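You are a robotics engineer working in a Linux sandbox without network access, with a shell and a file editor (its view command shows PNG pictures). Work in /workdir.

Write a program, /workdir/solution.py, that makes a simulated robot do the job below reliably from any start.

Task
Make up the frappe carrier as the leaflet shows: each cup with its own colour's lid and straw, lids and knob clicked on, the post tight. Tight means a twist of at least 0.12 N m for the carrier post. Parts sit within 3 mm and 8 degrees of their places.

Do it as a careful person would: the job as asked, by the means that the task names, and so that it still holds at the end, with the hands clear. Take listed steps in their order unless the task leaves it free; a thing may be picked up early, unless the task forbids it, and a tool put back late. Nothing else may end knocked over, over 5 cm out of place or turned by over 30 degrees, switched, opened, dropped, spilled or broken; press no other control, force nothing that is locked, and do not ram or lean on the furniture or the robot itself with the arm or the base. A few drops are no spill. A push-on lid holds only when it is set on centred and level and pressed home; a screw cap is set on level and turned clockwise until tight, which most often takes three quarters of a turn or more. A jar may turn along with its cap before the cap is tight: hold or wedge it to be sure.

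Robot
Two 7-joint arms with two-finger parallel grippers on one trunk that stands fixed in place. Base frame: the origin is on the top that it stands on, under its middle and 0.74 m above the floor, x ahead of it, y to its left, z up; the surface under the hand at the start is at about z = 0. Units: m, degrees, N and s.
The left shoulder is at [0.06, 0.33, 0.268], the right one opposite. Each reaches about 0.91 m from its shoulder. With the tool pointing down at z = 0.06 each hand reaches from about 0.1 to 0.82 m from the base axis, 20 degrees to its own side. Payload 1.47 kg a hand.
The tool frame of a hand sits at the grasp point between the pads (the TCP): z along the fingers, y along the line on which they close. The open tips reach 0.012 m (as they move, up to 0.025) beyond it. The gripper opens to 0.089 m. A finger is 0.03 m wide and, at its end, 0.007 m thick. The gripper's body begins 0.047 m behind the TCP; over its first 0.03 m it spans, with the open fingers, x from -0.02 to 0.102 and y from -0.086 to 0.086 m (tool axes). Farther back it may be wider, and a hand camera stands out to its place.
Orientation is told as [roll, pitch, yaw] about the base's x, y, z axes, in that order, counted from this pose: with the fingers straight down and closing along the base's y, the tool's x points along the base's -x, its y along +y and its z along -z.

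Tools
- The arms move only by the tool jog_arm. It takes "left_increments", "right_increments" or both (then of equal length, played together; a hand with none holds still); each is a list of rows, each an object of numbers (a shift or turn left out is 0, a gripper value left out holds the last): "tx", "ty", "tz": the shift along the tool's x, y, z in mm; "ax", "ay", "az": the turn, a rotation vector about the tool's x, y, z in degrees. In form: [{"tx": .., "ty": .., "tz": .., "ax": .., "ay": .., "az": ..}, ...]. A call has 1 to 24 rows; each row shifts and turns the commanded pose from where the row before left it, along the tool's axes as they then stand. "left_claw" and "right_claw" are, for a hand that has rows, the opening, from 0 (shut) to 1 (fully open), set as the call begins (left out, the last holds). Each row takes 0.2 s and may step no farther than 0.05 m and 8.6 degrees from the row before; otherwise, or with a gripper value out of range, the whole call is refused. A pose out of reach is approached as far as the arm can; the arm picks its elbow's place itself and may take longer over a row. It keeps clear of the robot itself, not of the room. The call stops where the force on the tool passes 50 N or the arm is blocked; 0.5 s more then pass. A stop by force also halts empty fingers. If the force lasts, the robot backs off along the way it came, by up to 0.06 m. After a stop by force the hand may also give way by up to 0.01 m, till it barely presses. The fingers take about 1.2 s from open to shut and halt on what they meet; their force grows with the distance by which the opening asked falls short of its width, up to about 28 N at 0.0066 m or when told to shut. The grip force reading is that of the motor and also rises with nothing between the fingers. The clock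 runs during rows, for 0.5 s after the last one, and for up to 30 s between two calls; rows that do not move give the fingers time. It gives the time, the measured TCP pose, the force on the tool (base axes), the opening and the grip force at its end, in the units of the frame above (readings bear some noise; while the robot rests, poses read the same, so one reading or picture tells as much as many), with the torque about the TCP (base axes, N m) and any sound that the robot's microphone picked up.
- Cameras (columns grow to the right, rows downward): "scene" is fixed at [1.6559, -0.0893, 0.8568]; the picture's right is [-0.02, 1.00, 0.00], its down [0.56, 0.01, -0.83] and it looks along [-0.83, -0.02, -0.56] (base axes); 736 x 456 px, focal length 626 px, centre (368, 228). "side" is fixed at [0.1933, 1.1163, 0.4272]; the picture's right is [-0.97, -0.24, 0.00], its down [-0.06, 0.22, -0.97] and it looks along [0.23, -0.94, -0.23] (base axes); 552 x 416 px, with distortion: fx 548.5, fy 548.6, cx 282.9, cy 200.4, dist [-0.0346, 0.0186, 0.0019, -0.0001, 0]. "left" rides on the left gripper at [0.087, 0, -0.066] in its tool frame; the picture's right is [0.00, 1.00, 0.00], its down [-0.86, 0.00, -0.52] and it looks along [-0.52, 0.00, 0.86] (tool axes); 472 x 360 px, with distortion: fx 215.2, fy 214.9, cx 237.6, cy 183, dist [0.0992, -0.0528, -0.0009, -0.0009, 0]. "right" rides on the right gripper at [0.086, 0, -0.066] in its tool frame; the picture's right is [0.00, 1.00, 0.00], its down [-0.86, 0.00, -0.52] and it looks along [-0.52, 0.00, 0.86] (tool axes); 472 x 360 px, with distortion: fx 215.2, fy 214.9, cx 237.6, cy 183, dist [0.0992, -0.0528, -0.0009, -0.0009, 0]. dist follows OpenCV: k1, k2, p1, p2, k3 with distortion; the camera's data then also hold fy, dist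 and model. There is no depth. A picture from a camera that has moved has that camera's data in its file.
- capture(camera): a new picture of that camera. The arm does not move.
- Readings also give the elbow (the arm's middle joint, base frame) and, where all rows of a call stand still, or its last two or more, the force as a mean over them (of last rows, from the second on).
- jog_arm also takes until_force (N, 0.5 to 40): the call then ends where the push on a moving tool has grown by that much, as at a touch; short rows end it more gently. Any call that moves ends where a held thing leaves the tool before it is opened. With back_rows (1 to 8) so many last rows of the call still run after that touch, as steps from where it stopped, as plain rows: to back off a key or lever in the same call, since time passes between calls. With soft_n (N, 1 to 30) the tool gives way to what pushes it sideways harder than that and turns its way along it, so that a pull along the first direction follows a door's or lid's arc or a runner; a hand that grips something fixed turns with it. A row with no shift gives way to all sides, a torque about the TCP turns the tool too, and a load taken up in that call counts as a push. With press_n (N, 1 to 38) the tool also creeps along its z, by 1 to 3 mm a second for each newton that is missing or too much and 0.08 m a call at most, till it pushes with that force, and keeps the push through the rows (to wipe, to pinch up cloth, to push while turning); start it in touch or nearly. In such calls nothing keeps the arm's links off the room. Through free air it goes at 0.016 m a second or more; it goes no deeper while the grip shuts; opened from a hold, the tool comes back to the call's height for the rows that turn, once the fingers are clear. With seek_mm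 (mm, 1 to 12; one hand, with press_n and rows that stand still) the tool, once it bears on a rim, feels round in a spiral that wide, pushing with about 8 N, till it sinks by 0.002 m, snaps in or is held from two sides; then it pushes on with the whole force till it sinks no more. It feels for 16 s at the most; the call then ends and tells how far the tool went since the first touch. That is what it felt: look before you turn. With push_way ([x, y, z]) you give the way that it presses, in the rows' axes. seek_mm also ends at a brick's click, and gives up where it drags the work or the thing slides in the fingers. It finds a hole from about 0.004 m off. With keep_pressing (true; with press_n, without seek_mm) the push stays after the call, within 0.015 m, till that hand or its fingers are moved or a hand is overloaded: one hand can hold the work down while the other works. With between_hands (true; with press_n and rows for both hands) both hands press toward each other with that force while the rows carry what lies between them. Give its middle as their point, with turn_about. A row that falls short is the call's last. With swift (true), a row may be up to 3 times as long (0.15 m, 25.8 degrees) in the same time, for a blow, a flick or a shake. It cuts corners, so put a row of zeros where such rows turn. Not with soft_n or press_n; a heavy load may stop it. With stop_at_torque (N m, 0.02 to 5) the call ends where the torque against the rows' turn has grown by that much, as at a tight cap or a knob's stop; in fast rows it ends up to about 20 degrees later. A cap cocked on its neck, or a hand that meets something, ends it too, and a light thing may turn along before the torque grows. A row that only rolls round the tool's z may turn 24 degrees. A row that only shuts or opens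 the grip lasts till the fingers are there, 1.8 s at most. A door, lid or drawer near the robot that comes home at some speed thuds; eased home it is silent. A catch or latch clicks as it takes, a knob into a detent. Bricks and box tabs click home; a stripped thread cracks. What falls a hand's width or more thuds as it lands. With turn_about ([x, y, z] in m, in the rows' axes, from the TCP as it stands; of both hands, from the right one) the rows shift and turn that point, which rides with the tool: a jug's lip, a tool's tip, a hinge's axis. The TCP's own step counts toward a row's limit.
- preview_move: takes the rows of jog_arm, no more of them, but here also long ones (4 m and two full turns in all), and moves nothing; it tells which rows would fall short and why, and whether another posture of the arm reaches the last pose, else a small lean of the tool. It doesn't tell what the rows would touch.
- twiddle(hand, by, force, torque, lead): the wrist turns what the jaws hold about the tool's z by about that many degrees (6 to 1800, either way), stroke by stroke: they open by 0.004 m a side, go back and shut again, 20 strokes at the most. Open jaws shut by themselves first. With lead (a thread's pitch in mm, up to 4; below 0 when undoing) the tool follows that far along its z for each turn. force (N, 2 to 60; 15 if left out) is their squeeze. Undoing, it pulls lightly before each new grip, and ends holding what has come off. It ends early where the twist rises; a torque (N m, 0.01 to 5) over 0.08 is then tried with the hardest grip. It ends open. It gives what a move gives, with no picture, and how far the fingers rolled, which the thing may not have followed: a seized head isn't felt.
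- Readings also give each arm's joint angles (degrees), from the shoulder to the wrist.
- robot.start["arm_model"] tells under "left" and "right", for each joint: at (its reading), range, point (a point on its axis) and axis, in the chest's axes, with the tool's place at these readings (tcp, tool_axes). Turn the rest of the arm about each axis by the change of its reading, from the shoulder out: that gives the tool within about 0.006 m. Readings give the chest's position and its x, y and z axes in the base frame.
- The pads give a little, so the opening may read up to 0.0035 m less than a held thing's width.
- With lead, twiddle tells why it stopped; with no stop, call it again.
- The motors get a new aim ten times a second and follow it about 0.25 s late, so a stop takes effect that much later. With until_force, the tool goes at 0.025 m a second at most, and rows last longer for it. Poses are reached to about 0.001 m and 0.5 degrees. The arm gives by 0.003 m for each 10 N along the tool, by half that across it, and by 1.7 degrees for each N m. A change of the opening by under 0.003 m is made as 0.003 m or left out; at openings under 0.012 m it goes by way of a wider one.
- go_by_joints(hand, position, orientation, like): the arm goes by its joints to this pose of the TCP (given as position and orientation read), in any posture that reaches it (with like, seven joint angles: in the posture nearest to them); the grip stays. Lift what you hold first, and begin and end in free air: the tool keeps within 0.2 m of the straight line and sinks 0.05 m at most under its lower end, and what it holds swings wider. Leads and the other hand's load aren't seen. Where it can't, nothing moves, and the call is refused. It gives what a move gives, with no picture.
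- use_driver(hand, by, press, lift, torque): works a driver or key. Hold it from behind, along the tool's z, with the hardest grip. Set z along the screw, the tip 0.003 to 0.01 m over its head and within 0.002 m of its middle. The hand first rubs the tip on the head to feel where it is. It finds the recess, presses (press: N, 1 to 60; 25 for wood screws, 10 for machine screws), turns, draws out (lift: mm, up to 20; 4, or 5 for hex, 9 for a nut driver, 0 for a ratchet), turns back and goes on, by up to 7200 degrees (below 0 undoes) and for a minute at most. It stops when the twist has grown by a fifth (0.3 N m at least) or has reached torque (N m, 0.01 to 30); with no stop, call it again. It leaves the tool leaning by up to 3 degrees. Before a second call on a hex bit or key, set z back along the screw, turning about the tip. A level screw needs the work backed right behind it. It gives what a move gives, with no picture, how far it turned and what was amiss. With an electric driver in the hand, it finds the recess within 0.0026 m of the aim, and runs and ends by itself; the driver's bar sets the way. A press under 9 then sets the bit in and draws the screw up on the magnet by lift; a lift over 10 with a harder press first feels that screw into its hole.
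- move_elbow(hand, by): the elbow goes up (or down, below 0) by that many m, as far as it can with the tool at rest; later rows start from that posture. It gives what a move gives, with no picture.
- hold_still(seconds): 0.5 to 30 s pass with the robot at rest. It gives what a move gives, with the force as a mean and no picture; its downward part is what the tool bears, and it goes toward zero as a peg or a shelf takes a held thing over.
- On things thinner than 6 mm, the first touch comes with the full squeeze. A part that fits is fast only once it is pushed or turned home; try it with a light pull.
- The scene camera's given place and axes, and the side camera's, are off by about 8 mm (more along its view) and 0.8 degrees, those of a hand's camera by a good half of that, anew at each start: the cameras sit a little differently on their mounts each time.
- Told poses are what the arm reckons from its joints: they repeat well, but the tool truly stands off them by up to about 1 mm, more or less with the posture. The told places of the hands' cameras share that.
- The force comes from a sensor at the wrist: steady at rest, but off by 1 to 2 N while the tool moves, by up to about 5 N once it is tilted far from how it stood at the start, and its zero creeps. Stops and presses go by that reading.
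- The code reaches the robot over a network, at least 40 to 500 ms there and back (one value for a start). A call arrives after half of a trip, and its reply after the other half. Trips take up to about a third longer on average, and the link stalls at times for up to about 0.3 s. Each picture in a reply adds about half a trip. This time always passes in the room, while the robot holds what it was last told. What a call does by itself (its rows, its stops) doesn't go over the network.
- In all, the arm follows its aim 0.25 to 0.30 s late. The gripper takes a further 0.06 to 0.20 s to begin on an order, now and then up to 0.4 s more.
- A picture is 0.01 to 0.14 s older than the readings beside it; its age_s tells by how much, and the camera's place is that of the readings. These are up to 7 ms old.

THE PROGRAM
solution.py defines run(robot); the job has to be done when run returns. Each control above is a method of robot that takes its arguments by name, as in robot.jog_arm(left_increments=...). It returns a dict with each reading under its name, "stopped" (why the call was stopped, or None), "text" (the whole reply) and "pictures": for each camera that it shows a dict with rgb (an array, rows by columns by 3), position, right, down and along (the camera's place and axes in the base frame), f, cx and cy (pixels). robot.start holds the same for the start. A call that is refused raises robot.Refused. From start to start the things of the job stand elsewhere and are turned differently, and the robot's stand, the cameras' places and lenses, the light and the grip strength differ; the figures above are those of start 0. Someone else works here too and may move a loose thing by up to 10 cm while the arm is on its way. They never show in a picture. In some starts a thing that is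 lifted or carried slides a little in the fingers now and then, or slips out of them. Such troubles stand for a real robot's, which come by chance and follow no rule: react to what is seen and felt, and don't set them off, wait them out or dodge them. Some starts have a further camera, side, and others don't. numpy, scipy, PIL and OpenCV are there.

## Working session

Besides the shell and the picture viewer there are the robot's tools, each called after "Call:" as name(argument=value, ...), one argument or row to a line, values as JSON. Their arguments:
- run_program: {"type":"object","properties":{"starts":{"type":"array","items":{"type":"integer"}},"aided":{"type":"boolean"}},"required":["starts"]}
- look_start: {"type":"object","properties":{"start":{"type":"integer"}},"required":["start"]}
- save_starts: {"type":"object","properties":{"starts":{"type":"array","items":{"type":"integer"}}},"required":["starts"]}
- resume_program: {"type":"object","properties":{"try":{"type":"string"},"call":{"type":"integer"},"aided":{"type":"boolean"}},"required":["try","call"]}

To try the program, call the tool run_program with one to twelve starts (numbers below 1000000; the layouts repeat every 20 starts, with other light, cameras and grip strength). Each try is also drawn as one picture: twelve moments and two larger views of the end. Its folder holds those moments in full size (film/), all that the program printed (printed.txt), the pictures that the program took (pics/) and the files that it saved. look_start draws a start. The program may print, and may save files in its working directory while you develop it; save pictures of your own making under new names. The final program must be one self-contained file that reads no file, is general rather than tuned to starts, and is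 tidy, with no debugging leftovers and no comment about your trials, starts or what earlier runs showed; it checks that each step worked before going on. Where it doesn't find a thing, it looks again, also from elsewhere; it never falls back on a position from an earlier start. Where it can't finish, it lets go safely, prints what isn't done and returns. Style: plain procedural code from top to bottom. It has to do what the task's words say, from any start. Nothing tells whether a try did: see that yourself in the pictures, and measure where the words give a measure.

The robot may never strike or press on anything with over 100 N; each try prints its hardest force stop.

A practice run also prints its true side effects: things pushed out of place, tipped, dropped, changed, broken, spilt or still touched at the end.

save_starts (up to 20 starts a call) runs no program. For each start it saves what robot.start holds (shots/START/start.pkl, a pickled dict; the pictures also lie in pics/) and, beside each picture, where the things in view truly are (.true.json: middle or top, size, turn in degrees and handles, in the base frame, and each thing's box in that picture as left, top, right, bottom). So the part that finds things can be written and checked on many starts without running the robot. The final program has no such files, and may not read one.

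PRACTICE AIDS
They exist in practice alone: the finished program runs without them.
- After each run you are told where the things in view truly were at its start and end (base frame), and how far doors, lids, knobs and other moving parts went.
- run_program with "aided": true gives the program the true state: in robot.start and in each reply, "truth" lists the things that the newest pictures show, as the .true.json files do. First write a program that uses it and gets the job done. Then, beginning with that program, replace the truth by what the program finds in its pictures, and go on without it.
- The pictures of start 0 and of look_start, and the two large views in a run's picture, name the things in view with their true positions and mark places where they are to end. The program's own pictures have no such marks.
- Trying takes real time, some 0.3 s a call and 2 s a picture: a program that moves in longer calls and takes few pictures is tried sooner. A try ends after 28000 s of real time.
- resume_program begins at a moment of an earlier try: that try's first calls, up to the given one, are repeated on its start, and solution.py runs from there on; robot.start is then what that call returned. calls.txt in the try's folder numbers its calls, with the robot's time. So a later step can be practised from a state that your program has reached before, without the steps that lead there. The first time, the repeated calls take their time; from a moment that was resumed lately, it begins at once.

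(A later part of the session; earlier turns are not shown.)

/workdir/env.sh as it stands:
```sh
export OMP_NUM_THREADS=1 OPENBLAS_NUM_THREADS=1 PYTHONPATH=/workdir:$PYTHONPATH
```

Call:
run_program(
  starts=[61,62,64,66,72,73,74,75,76,77,78,79],
  aided=true,
)

```text
start 61: the program ran to its end; ended at 1401 s after 536 calls; force stops 0; side effects: none; picture: runs/017_start61/film.png
truly, at the start (base frame, m): red frappe cup middle [0.535, -0.272, 0.058], turned 3.0 degrees; red drinking straw middle [0.2, 0.09, 0.085], turned 135.0 degrees; blue frappe cup middle [0.479, -0.344, 0.058], turned -30.0 degrees; blue drinking straw middle [0.149, 0.141, 0.085], turned 135.0 degrees; yellow frappe cup middle [0.315, -0.288, 0.026], turned 130.0 degrees; yellow drinking straw middle [0.226, 0.064, 0.085], turned 135.0 degrees; green frappe cup middle [0.574, -0.376, 0.058], turned 135.0 degrees; green drinking straw middle [0.175, 0.115, 0.085], turned 135.0 degrees; milk portion pot middle [0.276, -0.127, 0.022], turned 59.0 degrees; milk portion pot middle [0.379, 0.144, 0.022], turned -10.0 degrees; milk portion pot middle [0.194, -0.063, 0.022], turned -138.0 degrees; milk portion pot middle [0.457, 0.073, 0.022], turned 113.0 degrees; coffee tin middle [0.272, 0.124, 0.042], turned 135.0 degrees; sugar tin middle [0.325, 0.064, 0.042], turned 135.0 degrees; carrier post middle [0.23, -0.039, 0.089], turned 135.0 degrees; carrying knob middle [0.26, 0.021, 0.025], turned 57.0 degrees
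truly, at the end (base frame, m): red frappe cup middle [0.436, -0.166, 0.066], turned -89.0 degrees; red drinking straw middle [0.435, -0.166, 0.095], turned 107.0 degrees; blue frappe cup middle [0.372, -0.101, 0.066], turned 118.0 degrees; blue drinking straw middle [0.372, -0.1, 0.095], turned 76.0 degrees; yellow frappe cup middle [0.499, -0.105, 0.066], turned 112.0 degrees; yellow drinking straw middle [0.499, -0.105, 0.095], turned 92.0 degrees; green frappe cup middle [0.434, -0.041, 0.066], turned -133.0 degrees; green drinking straw middle [0.434, -0.041, 0.095], turned 120.0 degrees; milk portion pot middle [0.473, -0.223, 0.03], turned 170.0 degrees; milk portion pot middle [0.396, 0.016, 0.03], turned -36.0 degrees; milk portion pot middle [0.316, -0.062, 0.03], turned -133.0 degrees; milk portion pot middle [0.553, -0.144, 0.03], turned 119.0 degrees; coffee tin middle [0.513, -0.184, 0.05], turned 25.0 degrees; sugar tin middle [0.356, -0.024, 0.05], turned 136.0 degrees; carrier post middle [0.434, -0.103, 0.109], turned 150.0 degrees; carrying knob middle [0.434, -0.103, 0.195], turned 98.0 degrees
All parts are in place.

start 62: the program ran to its end; ended at 1738 s after 675 calls; force stops 0; side effects: none; picture: runs/017_start62/film.png
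truly, at the start (base frame, m): red frappe cup middle [0.508, -0.397, 0.025], turned -40.0 degrees; red drinking straw middle [0.271, 0.09, 0.085], turned 135.0 degrees; blue frappe cup middle [0.435, -0.318, 0.025], turned 131.0 degrees; blue drinking straw middle [0.22, 0.141, 0.085], turned 135.0 degrees; yellow frappe cup middle [0.67, -0.035, 0.058], turned -24.0 degrees; yellow drinking straw middle [0.296, 0.064, 0.085], turned 135.0 degrees; green frappe cup middle [0.63, -0.405, 0.058], turned -123.0 degrees; green drinking straw middle [0.245, 0.115, 0.085], turned 135.0 degrees; milk portion pot middle [0.235, -0.008, 0.022], turned -28.0 degrees; milk portion pot middle [0.57, 0.069, 0.022], turned -148.0 degrees; milk portion pot middle [0.269, 0.186, 0.022], turned -67.0 degrees; milk portion pot middle [0.393, 0.238, 0.022], turned 42.0 degrees; coffee tin middle [0.343, 0.124, 0.042], turned 135.0 degrees; sugar tin middle [0.383, 0.05, 0.042], turned 41.0 degrees; carrier post middle [0.301, -0.039, 0.089], turned 135.0 degrees; carrying knob middle [0.322, 0.028, 0.025], turned 126.0 degrees
truly, at the end (base frame, m): red frappe cup middle [0.506, -0.165, 0.066], turned -162.0 degrees; red drinking straw middle [0.506, -0.164, 0.095], turned 113.0 degrees; blue frappe cup middle [0.44, -0.1, 0.066], turned 166.0 degrees; blue drinking straw middle [0.441, -0.101, 0.095], turned 90.0 degrees; yellow frappe cup middle [0.568, -0.103, 0.066], turned 36.0 degrees; yellow drinking straw middle [0.569, -0.103, 0.095], turned 92.0 degrees; green frappe cup middle [0.505, -0.038, 0.066], turned -24.0 degrees; green drinking straw middle [0.504, -0.038, 0.095], turned 122.0 degrees; milk portion pot middle [0.544, -0.221, 0.03], turned -55.0 degrees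; milk portion pot middle [0.623, -0.142, 0.03], turned -146.0 degrees; milk portion pot middle [0.387, -0.061, 0.03], turned -105.0 degrees; milk portion pot middle [0.466, 0.018, 0.03], turned 1.0 degrees; coffee tin middle [0.584, -0.181, 0.05], turned 118.0 degrees; sugar tin middle [0.426, -0.023, 0.05], turned 41.0 degrees; carrier post middle [0.505, -0.102, 0.109], turned 134.0 degrees; carrying knob middle [0.505, -0.102, 0.195], turned -26.0 degrees
milk pot 3: the milk pot 3 slipped out of the fingers
blue lid: the blue lid slipped out of the fingers
All parts are in place.

start 64: the program ran to its end; ended at 1336 s after 528 calls; force stops 0; side effects: none; picture: runs/017_start64/film.png
truly, at the start (base frame, m): red frappe cup middle [0.61, -0.281, 0.058], turned 135.0 degrees; red drinking straw middle [0.235, 0.054, 0.085], turned 135.0 degrees; blue frappe cup middle [0.465, -0.406, 0.033], turned -61.0 degrees; blue drinking straw middle [0.185, 0.105, 0.085], turned 135.0 degrees; yellow frappe cup middle [0.644, -0.067, 0.058], turned 68.0 degrees; yellow drinking straw middle [0.261, 0.029, 0.085], turned 135.0 degrees; green frappe cup middle [0.624, -0.411, 0.058], turned -134.0 degrees; green drinking straw middle [0.21, 0.08, 0.085], turned 135.0 degrees; milk portion pot middle [0.47, 0.091, 0.022], turned 161.0 degrees; milk portion pot middle [0.377, 0.125, 0.022], turned 175.0 degrees; milk portion pot middle [0.138, 0.029, 0.022], turned -45.0 degrees; milk portion pot middle [0.238, 0.112, 0.022], turned 77.0 degrees; coffee tin middle [0.325, 0.069, 0.042], turned -152.0 degrees; sugar tin middle [0.307, -0.023, 0.042], turned -128.0 degrees; carrier post middle [0.265, -0.074, 0.089], turned 135.0 degrees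; carrying knob middle [0.219, -0.028, 0.025], turned 135.0 degrees
truly, at the end (base frame, m): red frappe cup middle [0.472, -0.198, 0.066], turned 65.0 degrees; red drinking straw middle [0.472, -0.197, 0.095], turned 113.0 degrees; blue frappe cup middle [0.408, -0.133, 0.066], turned -2.0 degrees; blue drinking straw middle [0.408, -0.133, 0.095], turned 76.0 degrees; yellow frappe cup middle [0.535, -0.136, 0.066], turned 102.0 degrees; yellow drinking straw middle [0.535, -0.136, 0.095], turned 103.0 degrees; green frappe cup middle [0.468, -0.071, 0.066], turned -39.0 degrees; green drinking straw middle [0.468, -0.07, 0.095], turned 109.0 degrees; milk portion pot middle [0.59, -0.174, 0.03], turned 167.0 degrees; milk portion pot middle [0.43, -0.017, 0.03], turned 173.0 degrees; milk portion pot middle [0.353, -0.095, 0.03], turned -57.0 degrees; milk portion pot middle [0.51, -0.255, 0.03], turned -107.0 degrees; coffee tin middle [0.551, -0.214, 0.05], turned 142.0 degrees; sugar tin middle [0.392, -0.057, 0.05], turned -62.0 degrees; carrier post middle [0.47, -0.135, 0.109], turned 150.0 degrees; carrying knob middle [0.47, -0.135, 0.195], turned 138.0 degrees
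All parts are in place.

start 66: the program ran to its end; ended at 1244 s after 505 calls; force stops 0; side effects: none; picture: runs/017_start66/film.png
truly, at the start (base frame, m): red frappe cup middle [0.645, -0.246, 0.058], turned 135.0 degrees; red drinking straw middle [0.271, 0.09, 0.085], turned 135.0 degrees; blue frappe cup middle [0.482, -0.276, 0.058], turned 48.0 degrees; blue drinking straw middle [0.22, 0.141, 0.085], turned 135.0 degrees; yellow frappe cup middle [0.71, -0.291, 0.058], turned 153.0 degrees; yellow drinking straw middle [0.296, 0.064, 0.085], turned 135.0 degrees; green frappe cup middle [0.629, -0.394, 0.058], turned -179.0 degrees; green drinking straw middle [0.245, 0.115, 0.085], turned 135.0 degrees; milk portion pot middle [0.53, 0.065, 0.022], turned 64.0 degrees; milk portion pot middle [0.443, 0.114, 0.022], turned 44.0 degrees; milk portion pot middle [0.409, 0.26, 0.018], turned 163.0 degrees; milk portion pot middle [0.223, 0.05, 0.022], turned 9.0 degrees; coffee tin middle [0.33, 0.021, 0.042], turned -15.0 degrees; sugar tin middle [0.367, 0.088, 0.042], turned -160.0 degrees; carrier post middle [0.301, -0.039, 0.089], turned 135.0 degrees; carrying knob middle [0.421, 0.059, 0.025], turned -56.0 degrees
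truly, at the end (base frame, m): red frappe cup middle [0.509, -0.167, 0.066], turned 66.0 degrees; red drinking straw middle [0.508, -0.167, 0.095], turned 109.0 degrees; blue frappe cup middle [0.442, -0.102, 0.066], turned -162.0 degrees; blue drinking straw middle [0.443, -0.102, 0.095], turned 97.0 degrees; yellow frappe cup middle [0.57, -0.102, 0.066], turned -136.0 degrees; yellow drinking straw middle [0.57, -0.102, 0.095], turned 97.0 degrees; green frappe cup middle [0.506, -0.038, 0.066], turned -79.0 degrees; green drinking straw middle [0.506, -0.039, 0.095], turned 119.0 degrees; milk portion pot middle [0.625, -0.142, 0.03], turned 62.0 degrees; milk portion pot middle [0.547, -0.22, 0.03], turned 29.0 degrees; milk portion pot middle [0.467, 0.016, 0.03], turned 94.0 degrees; milk portion pot middle [0.388, -0.064, 0.03], turned 104.0 degrees; coffee tin middle [0.585, -0.181, 0.05], turned -8.0 degrees; sugar tin middle [0.427, -0.023, 0.05], turned -152.0 degrees; carrier post middle [0.506, -0.102, 0.109], turned 127.0 degrees; carrying knob middle [0.506, -0.102, 0.195], turned -45.0 degrees
All parts are in place.

start 72: the program ran to its end; ended at 1427 s after 584 calls; force stops 0; side effects: none; picture: runs/017_start72/film.png
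truly, at the start (base frame, m): red frappe cup middle [0.668, -0.08, 0.058], turned 64.0 degrees; red drinking straw middle [0.271, 0.09, 0.085], turned 135.0 degrees; blue frappe cup middle [0.617, -0.268, 0.058], turned -52.0 degrees; blue drinking straw middle [0.22, 0.141, 0.085], turned 135.0 degrees; yellow frappe cup middle [0.692, -0.183, 0.058], turned 62.0 degrees; yellow drinking straw middle [0.296, 0.064, 0.085], turned 135.0 degrees; green frappe cup middle [0.554, -0.458, 0.026], turned -38.0 degrees; green drinking straw middle [0.245, 0.115, 0.085], turned 135.0 degrees; milk portion pot middle [0.531, 0.086, 0.022], turned -26.0 degrees; milk portion pot middle [0.441, 0.187, 0.022], turned 88.0 degrees; milk portion pot middle [0.176, 0.091, 0.022], turned -55.0 degrees; milk portion pot middle [0.339, 0.188, 0.022], turned 43.0 degrees; coffee tin middle [0.349, 0.115, 0.042], turned 172.0 degrees; sugar tin middle [0.271, 0.029, 0.042], turned -66.0 degrees; carrier post middle [0.301, -0.039, 0.089], turned 135.0 degrees; carrying knob middle [0.343, -0.015, 0.025], turned -144.0 degrees
truly, at the end (base frame, m): red frappe cup middle [0.503, -0.166, 0.066], turned 38.0 degrees; red drinking straw middle [0.503, -0.165, 0.095], turned 113.0 degrees; blue frappe cup middle [0.444, -0.098, 0.066], turned 62.0 degrees; blue drinking straw middle [0.444, -0.097, 0.095], turned 73.0 degrees; yellow frappe cup middle [0.569, -0.107, 0.066], turned 109.0 degrees; yellow drinking straw middle [0.569, -0.107, 0.095], turned 88.0 degrees; green frappe cup middle [0.509, -0.039, 0.066], turned -9.0 degrees; green drinking straw middle [0.509, -0.038, 0.095], turned 111.0 degrees; milk portion pot middle [0.624, -0.148, 0.03], turned -88.0 degrees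; milk portion pot middle [0.475, 0.02, 0.03], turned 91.0 degrees; milk portion pot middle [0.391, -0.055, 0.03], turned -120.0 degrees; milk portion pot middle [0.54, -0.224, 0.03], turned -133.0 degrees; coffee tin middle [0.582, -0.186, 0.05], turned 84.0 degrees; sugar tin middle [0.434, -0.018, 0.05], turned 61.0 degrees; carrier post middle [0.507, -0.102, 0.109], turned 122.0 degrees; carrying knob middle [0.507, -0.102, 0.195], turned -119.0 degrees
milk pot 1: the fingers did not close on the milk pot 1
All parts are in place.

start 73: the program ran to its end; ended at 1829 s after 703 calls; force stops 0; side effects: none; picture: runs/017_start73/film.png
truly, at the start (base frame, m): red frappe cup middle [0.645, -0.246, 0.058], turned 135.0 degrees; red drinking straw middle [0.271, 0.09, 0.085], turned 135.0 degrees; blue frappe cup middle [0.474, -0.348, 0.047], turned -68.0 degrees; blue drinking straw middle [0.22, 0.141, 0.085], turned 135.0 degrees; yellow frappe cup middle [0.71, -0.311, 0.058], turned 135.0 degrees; yellow drinking straw middle [0.296, 0.064, 0.085], turned 135.0 degrees; green frappe cup middle [0.566, -0.436, 0.05], turned 126.0 degrees; green drinking straw middle [0.245, 0.115, 0.085], turned 135.0 degrees; milk portion pot middle [0.529, 0.092, 0.022], turned -179.0 degrees; milk portion pot middle [0.296, 0.134, 0.022], turned -116.0 degrees; milk portion pot middle [0.35, 0.321, 0.018], turned -63.0 degrees; milk portion pot middle [0.246, 0.168, 0.022], turned 125.0 degrees; coffee tin middle [0.246, 0.0, 0.042], turned 4.0 degrees; sugar tin middle [0.437, 0.093, 0.042], turned -114.0 degrees; carrier post middle [0.301, -0.039, 0.089], turned 135.0 degrees; carrying knob middle [0.343, 0.018, 0.025], turned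 -129.0 degrees
truly, at the end (base frame, m): red frappe cup middle [0.505, -0.167, 0.066], turned 71.0 degrees; red drinking straw middle [0.505, -0.167, 0.095], turned -49.0 degrees; blue frappe cup middle [0.441, -0.101, 0.066], turned -67.0 degrees; blue drinking straw middle [0.441, -0.101, 0.095], turned 84.0 degrees; yellow frappe cup middle [0.568, -0.103, 0.066], turned 68.0 degrees; yellow drinking straw middle [0.567, -0.103, 0.095], turned 103.0 degrees; green frappe cup middle [0.503, -0.039, 0.066], turned -120.0 degrees; green drinking straw middle [0.503, -0.039, 0.095], turned 119.0 degrees; milk portion pot middle [0.623, -0.141, 0.03], turned -165.0 degrees; milk portion pot middle [0.545, -0.221, 0.03], turned -135.0 degrees; milk portion pot middle [0.463, 0.016, 0.03], turned 37.0 degrees; milk portion pot middle [0.386, -0.064, 0.03], turned 117.0 degrees; coffee tin middle [0.583, -0.182, 0.05], turned 2.0 degrees; sugar tin middle [0.424, -0.025, 0.05], turned -111.0 degrees; carrier post middle [0.504, -0.103, 0.109], turned 125.0 degrees; carrying knob middle [0.504, -0.103, 0.195], turned -105.0 degrees
post: the post slipped out of the fingers
green cup: the arm was stopped: it fell short
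green cup: the arm was stopped: it fell short
red straw: the red straw slipped out of the fingers
All parts are in place.

start 74: the program ran to its end; ended at 1422 s after 549 calls; force stops 0; side effects: none; picture: runs/017_start74/film.png
truly, at the start (base frame, m): red frappe cup middle [0.622, -0.356, 0.058], turned -37.0 degrees; red drinking straw middle [0.271, 0.09, 0.085], turned 135.0 degrees; blue frappe cup middle [0.54, -0.328, 0.058], turned 35.0 degrees; blue drinking straw middle [0.22, 0.141, 0.085], turned 135.0 degrees; yellow frappe cup middle [0.668, -0.281, 0.058], turned -64.0 degrees; yellow drinking straw middle [0.296, 0.064, 0.085], turned 135.0 degrees; green frappe cup middle [0.461, -0.262, 0.058], turned -113.0 degrees; green drinking straw middle [0.245, 0.115, 0.085], turned 135.0 degrees; milk portion pot middle [0.328, 0.226, 0.022], turned -144.0 degrees; milk portion pot middle [0.318, -0.107, 0.022], turned 70.0 degrees; milk portion pot middle [0.498, 0.146, 0.022], turned -50.0 degrees; milk portion pot middle [0.18, 0.11, 0.022], turned -151.0 degrees; coffee tin middle [0.343, 0.039, 0.042], turned 133.0 degrees; sugar tin middle [0.396, 0.064, 0.042], turned 135.0 degrees; carrier post middle [0.301, -0.039, 0.089], turned 135.0 degrees; carrying knob middle [0.257, -0.011, 0.025], turned -141.0 degrees
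truly, at the end (base frame, m): red frappe cup middle [0.509, -0.166, 0.066], turned -108.0 degrees; red drinking straw middle [0.509, -0.165, 0.095], turned 110.0 degrees; blue frappe cup middle [0.443, -0.102, 0.066], turned 161.0 degrees; blue drinking straw middle [0.443, -0.102, 0.095], turned 96.0 degrees; yellow frappe cup middle [0.572, -0.102, 0.066], turned -90.0 degrees; yellow drinking straw middle [0.571, -0.102, 0.095], turned 108.0 degrees; green frappe cup middle [0.506, -0.037, 0.066], turned -25.0 degrees; green drinking straw middle [0.506, -0.037, 0.095], turned 120.0 degrees; milk portion pot middle [0.465, 0.017, 0.03], turned -108.0 degrees; milk portion pot middle [0.549, -0.219, 0.03], turned 64.0 degrees; milk portion pot middle [0.627, -0.139, 0.03], turned -47.0 degrees; milk portion pot middle [0.389, -0.065, 0.03], turned 57.0 degrees; coffee tin middle [0.589, -0.179, 0.05], turned 138.0 degrees; sugar tin middle [0.426, -0.025, 0.05], turned 141.0 degrees; carrier post middle [0.508, -0.102, 0.109], turned 139.0 degrees; carrying knob middle [0.508, -0.102, 0.195], turned -138.0 degrees
green lid: there is no way to take the green lid
green lid: there is no way to take the green lid
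All parts are in place.

start 75: the program ran to its end; ended at 1593 s after 644 calls; force stops 0; side effects: none; picture: runs/017_start75/film.png
truly, at the start (base frame, m): red frappe cup middle [0.701, -0.173, 0.058], turned 155.0 degrees; red drinking straw middle [0.271, 0.09, 0.085], turned 135.0 degrees; blue frappe cup middle [0.471, -0.344, 0.025], turned 137.0 degrees; blue drinking straw middle [0.22, 0.141, 0.085], turned 135.0 degrees; yellow frappe cup middle [0.697, -0.294, 0.058], turned 133.0 degrees; yellow drinking straw middle [0.296, 0.064, 0.085], turned 135.0 degrees; green frappe cup middle [0.605, -0.378, 0.058], turned -94.0 degrees; green drinking straw middle [0.245, 0.115, 0.085], turned 135.0 degrees; milk portion pot middle [0.508, 0.16, 0.018], turned 61.0 degrees; milk portion pot middle [0.453, 0.125, 0.022], turned 105.0 degrees; milk portion pot middle [0.209, 0.086, 0.022], turned -168.0 degrees; milk portion pot middle [0.359, 0.31, 0.018], turned 14.0 degrees; coffee tin middle [0.343, 0.124, 0.042], turned 135.0 degrees; sugar tin middle [0.323, 0.029, 0.042], turned -35.0 degrees; carrier post middle [0.301, -0.039, 0.089], turned 135.0 degrees; carrying knob middle [0.394, 0.09, 0.025], turned 58.0 degrees
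truly, at the end (base frame, m): red frappe cup middle [0.505, -0.165, 0.066], turned 140.0 degrees; red drinking straw middle [0.505, -0.164, 0.095], turned 108.0 degrees; blue frappe cup middle [0.442, -0.098, 0.066], turned 173.0 degrees; blue drinking straw middle [0.443, -0.098, 0.095], turned 74.0 degrees; yellow frappe cup middle [0.569, -0.103, 0.066], turned 73.0 degrees; yellow drinking straw middle [0.569, -0.102, 0.095], turned 104.0 degrees; green frappe cup middle [0.505, -0.038, 0.066], turned -2.0 degrees; green drinking straw middle [0.505, -0.037, 0.095], turned 120.0 degrees; milk portion pot middle [0.623, -0.142, 0.03], turned -53.0 degrees; milk portion pot middle [0.543, -0.22, 0.03], turned 101.0 degrees; milk portion pot middle [0.387, -0.06, 0.03], turned 78.0 degrees; milk portion pot middle [0.466, 0.018, 0.03], turned -61.0 degrees; coffee tin middle [0.584, -0.181, 0.05], turned 123.0 degrees; sugar tin middle [0.427, -0.022, 0.05], turned 15.0 degrees; carrier post middle [0.505, -0.101, 0.109], turned 137.0 degrees; carrying knob middle [0.505, -0.101, 0.195], turned 44.0 degrees
The post did not go in; trying again.
knob: the fingers did not close on the knob
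yellow lid: the yellow lid slipped out of the fingers
blue lid: the blue lid slipped out of the fingers
All parts are in place.

start 76: the program ran to its end; ended at 1513 s after 558 calls; force stops 0; side effects: none; picture: runs/017_start76/film.png
truly, at the start (base frame, m): red frappe cup middle [0.72, -0.158, 0.058], turned -117.0 degrees; red drinking straw middle [0.271, 0.09, 0.085], turned 135.0 degrees; blue frappe cup middle [0.549, -0.349, 0.058], turned -24.0 degrees; blue drinking straw middle [0.22, 0.141, 0.085], turned 135.0 degrees; yellow frappe cup middle [0.486, -0.274, 0.058], turned -180.0 degrees; yellow drinking straw middle [0.296, 0.064, 0.085], turned 135.0 degrees; green frappe cup middle [0.724, -0.311, 0.058], turned 44.0 degrees; green drinking straw middle [0.245, 0.115, 0.085], turned 135.0 degrees; milk portion pot middle [0.315, 0.235, 0.022], turned 20.0 degrees; milk portion pot middle [0.235, 0.068, 0.022], turned -80.0 degrees; milk portion pot middle [0.287, 0.161, 0.022], turned -142.0 degrees; milk portion pot middle [0.165, 0.136, 0.022], turned -45.0 degrees; coffee tin middle [0.343, 0.124, 0.042], turned 135.0 degrees; sugar tin middle [0.396, 0.064, 0.042], turned 135.0 degrees; carrier post middle [0.301, -0.039, 0.089], turned 135.0 degrees; carrying knob middle [0.33, 0.018, 0.025], turned 165.0 degrees
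truly, at the end (base frame, m): red frappe cup middle [0.507, -0.164, 0.066], turned 52.0 degrees; red drinking straw middle [0.507, -0.164, 0.095], turned 103.0 degrees; blue frappe cup middle [0.442, -0.098, 0.066], turned 120.0 degrees; blue drinking straw middle [0.442, -0.099, 0.095], turned 83.0 degrees; yellow frappe cup middle [0.569, -0.105, 0.066], turned 171.0 degrees; yellow drinking straw middle [0.57, -0.106, 0.095], turned 89.0 degrees; green frappe cup middle [0.507, -0.037, 0.066], turned 36.0 degrees; green drinking straw middle [0.508, -0.037, 0.095], turned 111.0 degrees; milk portion pot middle [0.625, -0.144, 0.03], turned 36.0 degrees; milk portion pot middle [0.544, -0.22, 0.03], turned 176.0 degrees; milk portion pot middle [0.469, 0.018, 0.03], turned 158.0 degrees; milk portion pot middle [0.388, -0.059, 0.03], turned -179.0 degrees; coffee tin middle [0.584, -0.183, 0.05], turned 125.0 degrees; sugar tin middle [0.428, -0.022, 0.05], turned 133.0 degrees; carrier post middle [0.506, -0.101, 0.109], turned 136.0 degrees; carrying knob middle [0.506, -0.101, 0.195], turned 152.0 degrees
milk pot 4: the milk pot 4 slipped out of the fingers
blue lid: the blue lid slipped out of the fingers
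All parts are in place.

start 77: the program ran to its end; ended at 1394 s after 501 calls; force stops 0; side effects: none; picture: runs/017_start77/film.png
truly, at the start (base frame, m): red frappe cup middle [0.659, -0.335, 0.058], turned 62.0 degrees; red drinking straw middle [0.235, 0.054, 0.085], turned 135.0 degrees; blue frappe cup middle [0.492, -0.363, 0.058], turned 32.0 degrees; blue drinking straw middle [0.185, 0.105, 0.085], turned 135.0 degrees; yellow frappe cup middle [0.636, -0.109, 0.058], turned -117.0 degrees; yellow drinking straw middle [0.261, 0.029, 0.085], turned 135.0 degrees; green frappe cup middle [0.598, -0.386, 0.058], turned 55.0 degrees; green drinking straw middle [0.21, 0.08, 0.085], turned 135.0 degrees; milk portion pot middle [0.383, -0.239, 0.022], turned 171.0 degrees; milk portion pot middle [0.433, 0.165, 0.018], turned 12.0 degrees; milk portion pot middle [0.27, 0.15, 0.022], turned -173.0 degrees; milk portion pot middle [0.511, 0.02, 0.022], turned -100.0 degrees; coffee tin middle [0.308, 0.088, 0.042], turned 135.0 degrees; sugar tin middle [0.324, -0.011, 0.042], turned 124.0 degrees; carrier post middle [0.265, -0.074, 0.089], turned 135.0 degrees; carrying knob middle [0.219, -0.028, 0.025], turned 135.0 degrees
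truly, at the end (base frame, m): red frappe cup middle [0.47, -0.204, 0.066], turned -35.0 degrees; red drinking straw middle [0.47, -0.203, 0.095], turned 104.0 degrees; blue frappe cup middle [0.406, -0.137, 0.066], turned 173.0 degrees; blue drinking straw middle [0.406, -0.138, 0.095], turned 86.0 degrees; yellow frappe cup middle [0.534, -0.141, 0.066], turned -102.0 degrees; yellow drinking straw middle [0.534, -0.141, 0.095], turned 100.0 degrees; green frappe cup middle [0.47, -0.075, 0.066], turned 153.0 degrees; green drinking straw middle [0.47, -0.075, 0.095], turned 104.0 degrees; milk portion pot middle [0.508, -0.258, 0.03], turned -176.0 degrees; milk portion pot middle [0.433, -0.02, 0.03], turned 18.0 degrees; milk portion pot middle [0.352, -0.097, 0.03], turned 166.0 degrees; milk portion pot middle [0.587, -0.181, 0.03], turned -100.0 degrees; coffee tin middle [0.549, -0.219, 0.05], turned 121.0 degrees; sugar tin middle [0.391, -0.059, 0.05], turned -171.0 degrees; carrier post middle [0.47, -0.139, 0.109], turned 127.0 degrees; carrying knob middle [0.47, -0.139, 0.195], turned 135.0 degrees
All parts are in place.

start 78: the program ran to its end; ended at 1386 s after 560 calls; force stops 0; side effects: none; picture: runs/017_start78/film.png
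truly, at the start (base frame, m): red frappe cup middle [0.595, -0.206, 0.058], turned -50.0 degrees; red drinking straw middle [0.2, 0.09, 0.085], turned 135.0 degrees; blue frappe cup middle [0.438, -0.374, 0.038], turned 150.0 degrees; blue drinking straw middle [0.149, 0.141, 0.085], turned 135.0 degrees; yellow frappe cup middle [0.595, -0.329, 0.058], turned 136.0 degrees; yellow drinking straw middle [0.226, 0.064, 0.085], turned 135.0 degrees; green frappe cup middle [0.531, -0.39, 0.058], turned -11.0 degrees; green drinking straw middle [0.175, 0.115, 0.085], turned 135.0 degrees; milk portion pot middle [0.385, 0.147, 0.022], turned -51.0 degrees; milk portion pot middle [0.22, -0.087, 0.022], turned 48.0 degrees; milk portion pot middle [0.32, 0.25, 0.022], turned -176.0 degrees; milk portion pot middle [0.199, 0.175, 0.022], turned -126.0 degrees; coffee tin middle [0.31, 0.125, 0.042], turned -176.0 degrees; sugar tin middle [0.173, 0.028, 0.042], turned 88.0 degrees; carrier post middle [0.23, -0.039, 0.089], turned 135.0 degrees; carrying knob middle [0.268, 0.045, 0.025], turned -124.0 degrees
truly, at the end (base frame, m): red frappe cup middle [0.437, -0.167, 0.066], turned -146.0 degrees; red drinking straw middle [0.437, -0.166, 0.095], turned 108.0 degrees; blue frappe cup middle [0.371, -0.102, 0.066], turned 22.0 degrees; blue drinking straw middle [0.371, -0.102, 0.095], turned 91.0 degrees; yellow frappe cup middle [0.499, -0.104, 0.066], turned 132.0 degrees; yellow drinking straw middle [0.499, -0.105, 0.095], turned 83.0 degrees; green frappe cup middle [0.434, -0.041, 0.066], turned 90.0 degrees; green drinking straw middle [0.434, -0.04, 0.095], turned 112.0 degrees; milk portion pot middle [0.554, -0.143, 0.03], turned 6.0 degrees;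 milk portion pot middle [0.475, -0.222, 0.03], turned 32.0 degrees; milk portion pot middle [0.395, 0.016, 0.03], turned 176.0 degrees; milk portion pot middle [0.317, -0.062, 0.03], turned -131.0 degrees; coffee tin middle [0.514, -0.183, 0.05], turned 131.0 degrees; sugar tin middle [0.356, -0.023, 0.05], turned -6.0 degrees; carrier post middle [0.435, -0.103, 0.109], turned 131.0 degrees; carrying knob middle [0.435, -0.103, 0.195], turned -88.0 degrees
All parts are in place.

start 79: the program ran to its end; ended at 1181 s after 477 calls; force stops 0; side effects: none; picture: runs/017_start79/film.png
truly, at the start (base frame, m): red frappe cup middle [0.57, -0.269, 0.058], turned -141.0 degrees; red drinking straw middle [0.2, 0.09, 0.085], turned 135.0 degrees; blue frappe cup middle [0.446, -0.39, 0.052], turned 84.0 degrees; blue drinking straw middle [0.149, 0.141, 0.085], turned 135.0 degrees; yellow frappe cup middle [0.665, -0.3, 0.058], turned 119.0 degrees; yellow drinking straw middle [0.226, 0.064, 0.085], turned 135.0 degrees; green frappe cup middle [0.574, -0.376, 0.058], turned 135.0 degrees; green drinking straw middle [0.175, 0.115, 0.085], turned 135.0 degrees; milk portion pot middle [0.37, 0.187, 0.022], turned -152.0 degrees; milk portion pot middle [0.276, 0.166, 0.022], turned 137.0 degrees; milk portion pot middle [0.157, 0.066, 0.022], turned -99.0 degrees; milk portion pot middle [0.195, 0.192, 0.022], turned 84.0 degrees; coffee tin middle [0.309, 0.06, 0.042], turned 111.0 degrees; sugar tin middle [0.267, -0.001, 0.042], turned -90.0 degrees; carrier post middle [0.23, -0.039, 0.089], turned 135.0 degrees; carrying knob middle [0.184, 0.007, 0.025], turned 135.0 degrees
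truly, at the end (base frame, m): red frappe cup middle [0.435, -0.167, 0.066], turned 139.0 degrees; red drinking straw middle [0.436, -0.167, 0.095], turned 104.0 degrees; blue frappe cup middle [0.37, -0.102, 0.066], turned -173.0 degrees; blue drinking straw middle [0.37, -0.102, 0.095], turned 90.0 degrees; yellow frappe cup middle [0.499, -0.104, 0.066], turned 96.0 degrees; yellow drinking straw middle [0.499, -0.103, 0.095], turned 91.0 degrees; green frappe cup middle [0.433, -0.04, 0.066], turned -150.0 degrees; green drinking straw middle [0.433, -0.039, 0.095], turned 123.0 degrees; milk portion pot middle [0.554, -0.142, 0.03], turned -154.0 degrees; milk portion pot middle [0.396, 0.016, 0.03], turned 106.0 degrees; milk portion pot middle [0.316, -0.064, 0.03], turned 16.0 degrees; milk portion pot middle [0.473, -0.221, 0.03], turned -176.0 degrees; coffee tin middle [0.514, -0.182, 0.05], turned 100.0 degrees; sugar tin middle [0.356, -0.023, 0.05], turned -13.0 degrees; carrier post middle [0.435, -0.103, 0.109], turned 134.0 degrees; carrying knob middle [0.435, -0.103, 0.195], turned 130.0 degrees
All parts are in place.
```

```bash
cd /workdir && . ./env.sh && for d in runs/017_*; do echo $d clicks $(grep -c "= press True" $d/log.txt) noclick $(grep -c "= press False" $d/log.txt) tight $(grep -c "= tighten True" $d/log.txt) $(grep END $d/log.txt); done; python3 tmp/el.py 017 | head -8; ls runs/017_start74/film | tail -4; tail -5 runs/017_start74/printed.txt
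```

```text
runs/017_start61 clicks 5 noclick 0 tight 1 536 1401.3 END cpu 324 real 3335 rss 222
runs/017_start62 clicks 5 noclick 0 tight 1 675 1738.2 END cpu 432 real 3906 rss 224
runs/017_start64 clicks 5 noclick 0 tight 1 528 1335.5 END cpu 322 real 3249 rss 226
runs/017_start66 clicks 5 noclick 0 tight 1 505 1244.2 END cpu 307 real 3073 rss 219
runs/017_start72 clicks 5 noclick 0 tight 1 584 1427.1 END cpu 378 real 3422 rss 228
runs/017_start73 clicks 5 noclick 0 tight 1 703 1829.4 END cpu 449 real 4003 rss 226
runs/017_start74 clicks 5 noclick 0 tight 1 549 1422.2 END cpu 399 real 3391 rss 224
runs/017_start75 clicks 5 noclick 0 tight 1 644 1593.1 END cpu 420 real 3874 rss 228
runs/017_start76 clicks 5 noclick 0 tight 1 558 1512.6 END cpu 333 real 3355 rss 222
runs/017_start77 clicks 5 noclick 0 tight 1 501 1393.7 END cpu 307 real 3158 rss 218
runs/017_start78 clicks 5 noclick 0 tight 1 560 1386.3 END cpu 358 real 3287 rss 230
runs/017_start79 clicks 5 noclick 0 tight 1 477 1181.3 END cpu 283 real 2846 rss 217
5328
0.054 017_start79 339 jog_arm 5 9 [-5, 68, 22, 47, -30, 62, -135] [0.8, -0.29, 0.04]   
0.058 017_start72 472 jog_arm 4 10 [-7, 66, 2, 47, -3, 57, 6] [0.81, -0.41, 0.04]   
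0.065 017_start66 353 jog_arm 4 30 [-4, 63, 6, 62, 4, 26, -17] [0.86, -0.32, 0.05]   
0.067 017_start74 438 jog_arm 4 10 [-10, 62, 22, 57, -30, 58, -129] [0.79, -0.33, 0.05]   
0.069 017_start62 493 jog_arm 1 0 [-5, 67, 22, 46, -22, 70, -110] [0.77, -0.27, 0.04]   
0.075 017_start64 304 jog_arm 12 75 [-24, 62, -1, 63, 54, 111, 42] [0.6, -0.36, 0.11]   STOP stopped in row 11 (right hand): the force on the tool
0.076 017_start62 495 jog_arm 2 0 [-4, 65, 23, 45, -22, 73, -110] [0.77, -0.27, 0.07]   
08_759s.png
09_954s.png
10_1325s.png
11_1422s.png
green lid: there is no way to take the green lid
green lid: there is no way to take the green lid
All parts are in place.
```

View /workdir/runs/017_start74/film.png

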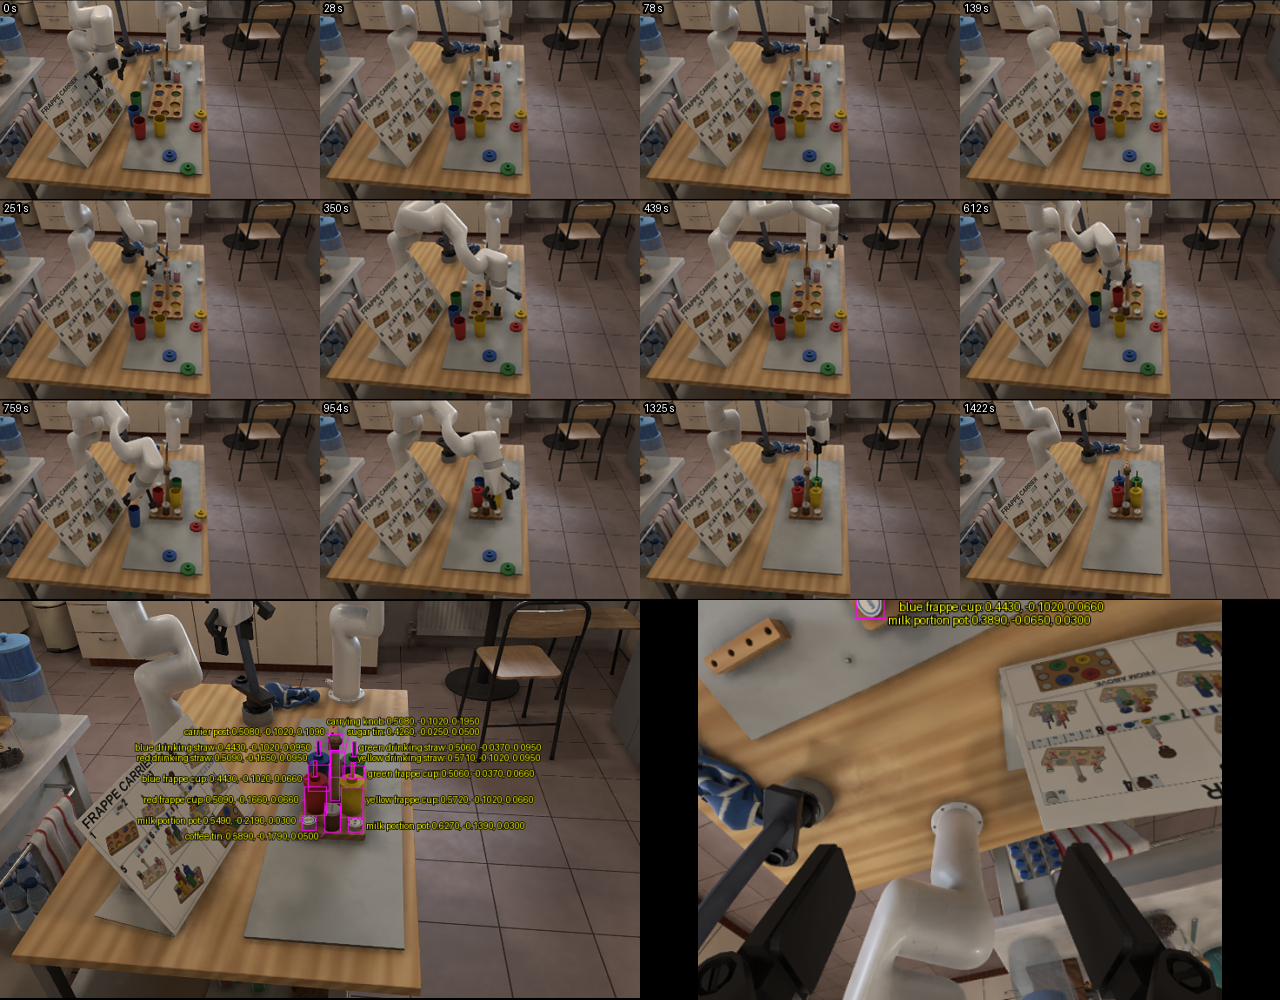

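```bash
cd /workdir && . ./env.sh && grep -n "green lid" runs/017_start74/log.txt | cut -c1-190 | head -40; echo; grep -n "PRINT" runs/017_start73/log.txt runs/017_start75/log.txt runs/017_start72/log.txt | cut -c1-150
```

```text
50:  31   88.1  = adopt None green lid p [ 0.8883 -0.3176  0.0077] tilt 0.0  
78:  31   88.1    green lid 0.71 p [ 0.8883 -0.3176  0.0077] tilt 0.0
758: 356  927.9 bring green lid
759: 356  927.9  take green lid
760: 356  927.9   = plan None green lid p [ 0.8883 -0.3176  0.0077] tilt 0.0  cpu 3.6
761: 356  927.9   = plan None green lid p [ 0.8883 -0.3176  0.0077] tilt 0.0  cpu 3.4
762: 356  927.9   in_the_way green lid
763: 356  927.9    = plan None green lid p [ 0.8883 -0.3176  0.0077] tilt 0.0  cpu 3.6
764: 356  927.9    = plan None green lid p [ 0.8883 -0.3176  0.0077] tilt 0.0  cpu 3.2
765: 356  927.9    = plan None green lid p [ 0.8883 -0.3176  0.0077] tilt 0.0  cpu 3.1
766: 356  927.9    = plan None green lid p [ 0.8883 -0.3176  0.0077] tilt 0.0  cpu 3.3
767: 356  927.9   = in_the_way None green lid p [ 0.8883 -0.3176  0.0077] tilt 0.0  cpu 13.2
768: 356  927.9   seek green lid
782: 364  965.0    = find (0.7550,[0.8878, -0.3181, 0.008],[0.0, 0.0, 1.0]) green lid   cpu 3.7
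783: 364  965.0    = adopt None green lid p [ 0.8879 -0.3181  0.008 ] tilt 0.0  
784: 364  965.0    study green lid
795: 371  984.0     = find (0.7905,[0.8875, -0.3183, 0.008],[0.0, 0.0, 1.0]) green lid p [ 0.8879 -0.3181  0.008 ] tilt 0.0  cpu 3.3
796: 371  984.0     = adopt None green lid p [ 0.8876 -0.3187  0.0077] tilt 0.0  
797: 371  984.0     = adopt None green lid p [ 0.8876 -0.3187  0.0077] tilt 0.0  
798: 371  984.0    = study True green lid p [ 0.8876 -0.3187  0.0077] tilt 0.0 m 0.77/1.0 v89 cpu 6.8
799: 371  984.0   = seek None green lid p [ 0.8876 -0.3187  0.0077] tilt 0.0  cpu 16.9
800: 371  984.0  PRINT green lid: there is no way to take the green lid
806: 374  993.6  take green lid
807: 374  993.6   = plan None green lid p [ 0.8876 -0.3187  0.0077] tilt 0.0  cpu 3.7
808: 374  993.6   = plan None green lid p [ 0.8876 -0.3187  0.0077] tilt 0.0  cpu 3.5
809: 374  993.6   in_the_way green lid
810: 374  993.6    = plan None green lid p [ 0.8876 -0.3187  0.0077] tilt 0.0  cpu 3.9
811: 374  993.6    = plan None green lid p [ 0.8876 -0.3187  0.0077] tilt 0.0  cpu 3.1
812: 374  993.6    = plan None green lid p [ 0.8876 -0.3187  0.0077] tilt 0.0  cpu 3.1
813: 374  993.6    = plan None green lid p [ 0.8876 -0.3187  0.0077] tilt 0.0  cpu 3.1
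814: 374  993.6   = in_the_way None green lid p [ 0.8876 -0.3187  0.0077] tilt 0.0  cpu 13.2
815: 374  993.6   seek green lid
829: 382 1026.1    = find (0.7487,[0.8877, -0.3179, 0.008],[0.0, 0.0, 1.0]) green lid   cpu 3.2
830: 382 1026.1    = adopt None green lid p [ 0.8879 -0.3181  0.008 ] tilt 0.0  
831: 382 1026.1    study green lid
842: 389 1044.0     = find (0.7762,[0.8875, -0.318, 0.008],[0.0, 0.0, 1.0]) green lid p [ 0.8879 -0.3181  0.008 ] tilt 0.0  cpu 3.0
843: 389 1044.0     = adopt None green lid p [ 0.8877 -0.3185  0.0081] tilt 0.0  
844: 389 1044.0     = adopt None green lid p [ 0.8877 -0.3185  0.008 ] tilt 0.0  
845: 389 1044.0    = study True green lid p [ 0.8877 -0.3185  0.008 ] tilt 0.0 m 0.77/1.0 v95 cpu 6.7
846: 389 1044.0   = seek None green lid p [ 0.8877 -0.3185  0.008 ] tilt 0.0  cpu 15.5

runs/017_start73/log.txt:113:  42  140.8  PRINT post: the post slipped out of the fingers
runs/017_start73/log.txt:712: 340  924.3  PRINT green cup: the arm was stopped: it fell short
runs/017_start73/log.txt:720: 343  929.5  PRINT green cup: the arm was stopped: it fell short
runs/017_start73/log.txt:1093: 541 1407.0  PRINT red straw: the red straw slipped out of the fingers
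runs/017_start73/log.txt:1391: 703 1829.4 PRINT All parts are in place.
runs/017_start75/log.txt:127:  49  144.1   PRINT The post did not go in; trying again.
runs/017_start75/log.txt:168:  69  255.9  PRINT knob: the fingers did not close on the knob
runs/017_start75/log.txt:875: 429 1073.8  PRINT yellow lid: the yellow lid slipped out of the fingers
runs/017_start75/log.txt:1038: 514 1273.4  PRINT blue lid: the blue lid slipped out of the fingers
runs/017_start75/log.txt:1300: 644 1593.1 PRINT All parts are in place.
runs/017_start72/log.txt:210:  95  307.0  PRINT milk pot 1: the fingers did not close on the milk pot 1
runs/017_start72/log.txt:1169: 584 1427.1 PRINT All parts are in place.
```

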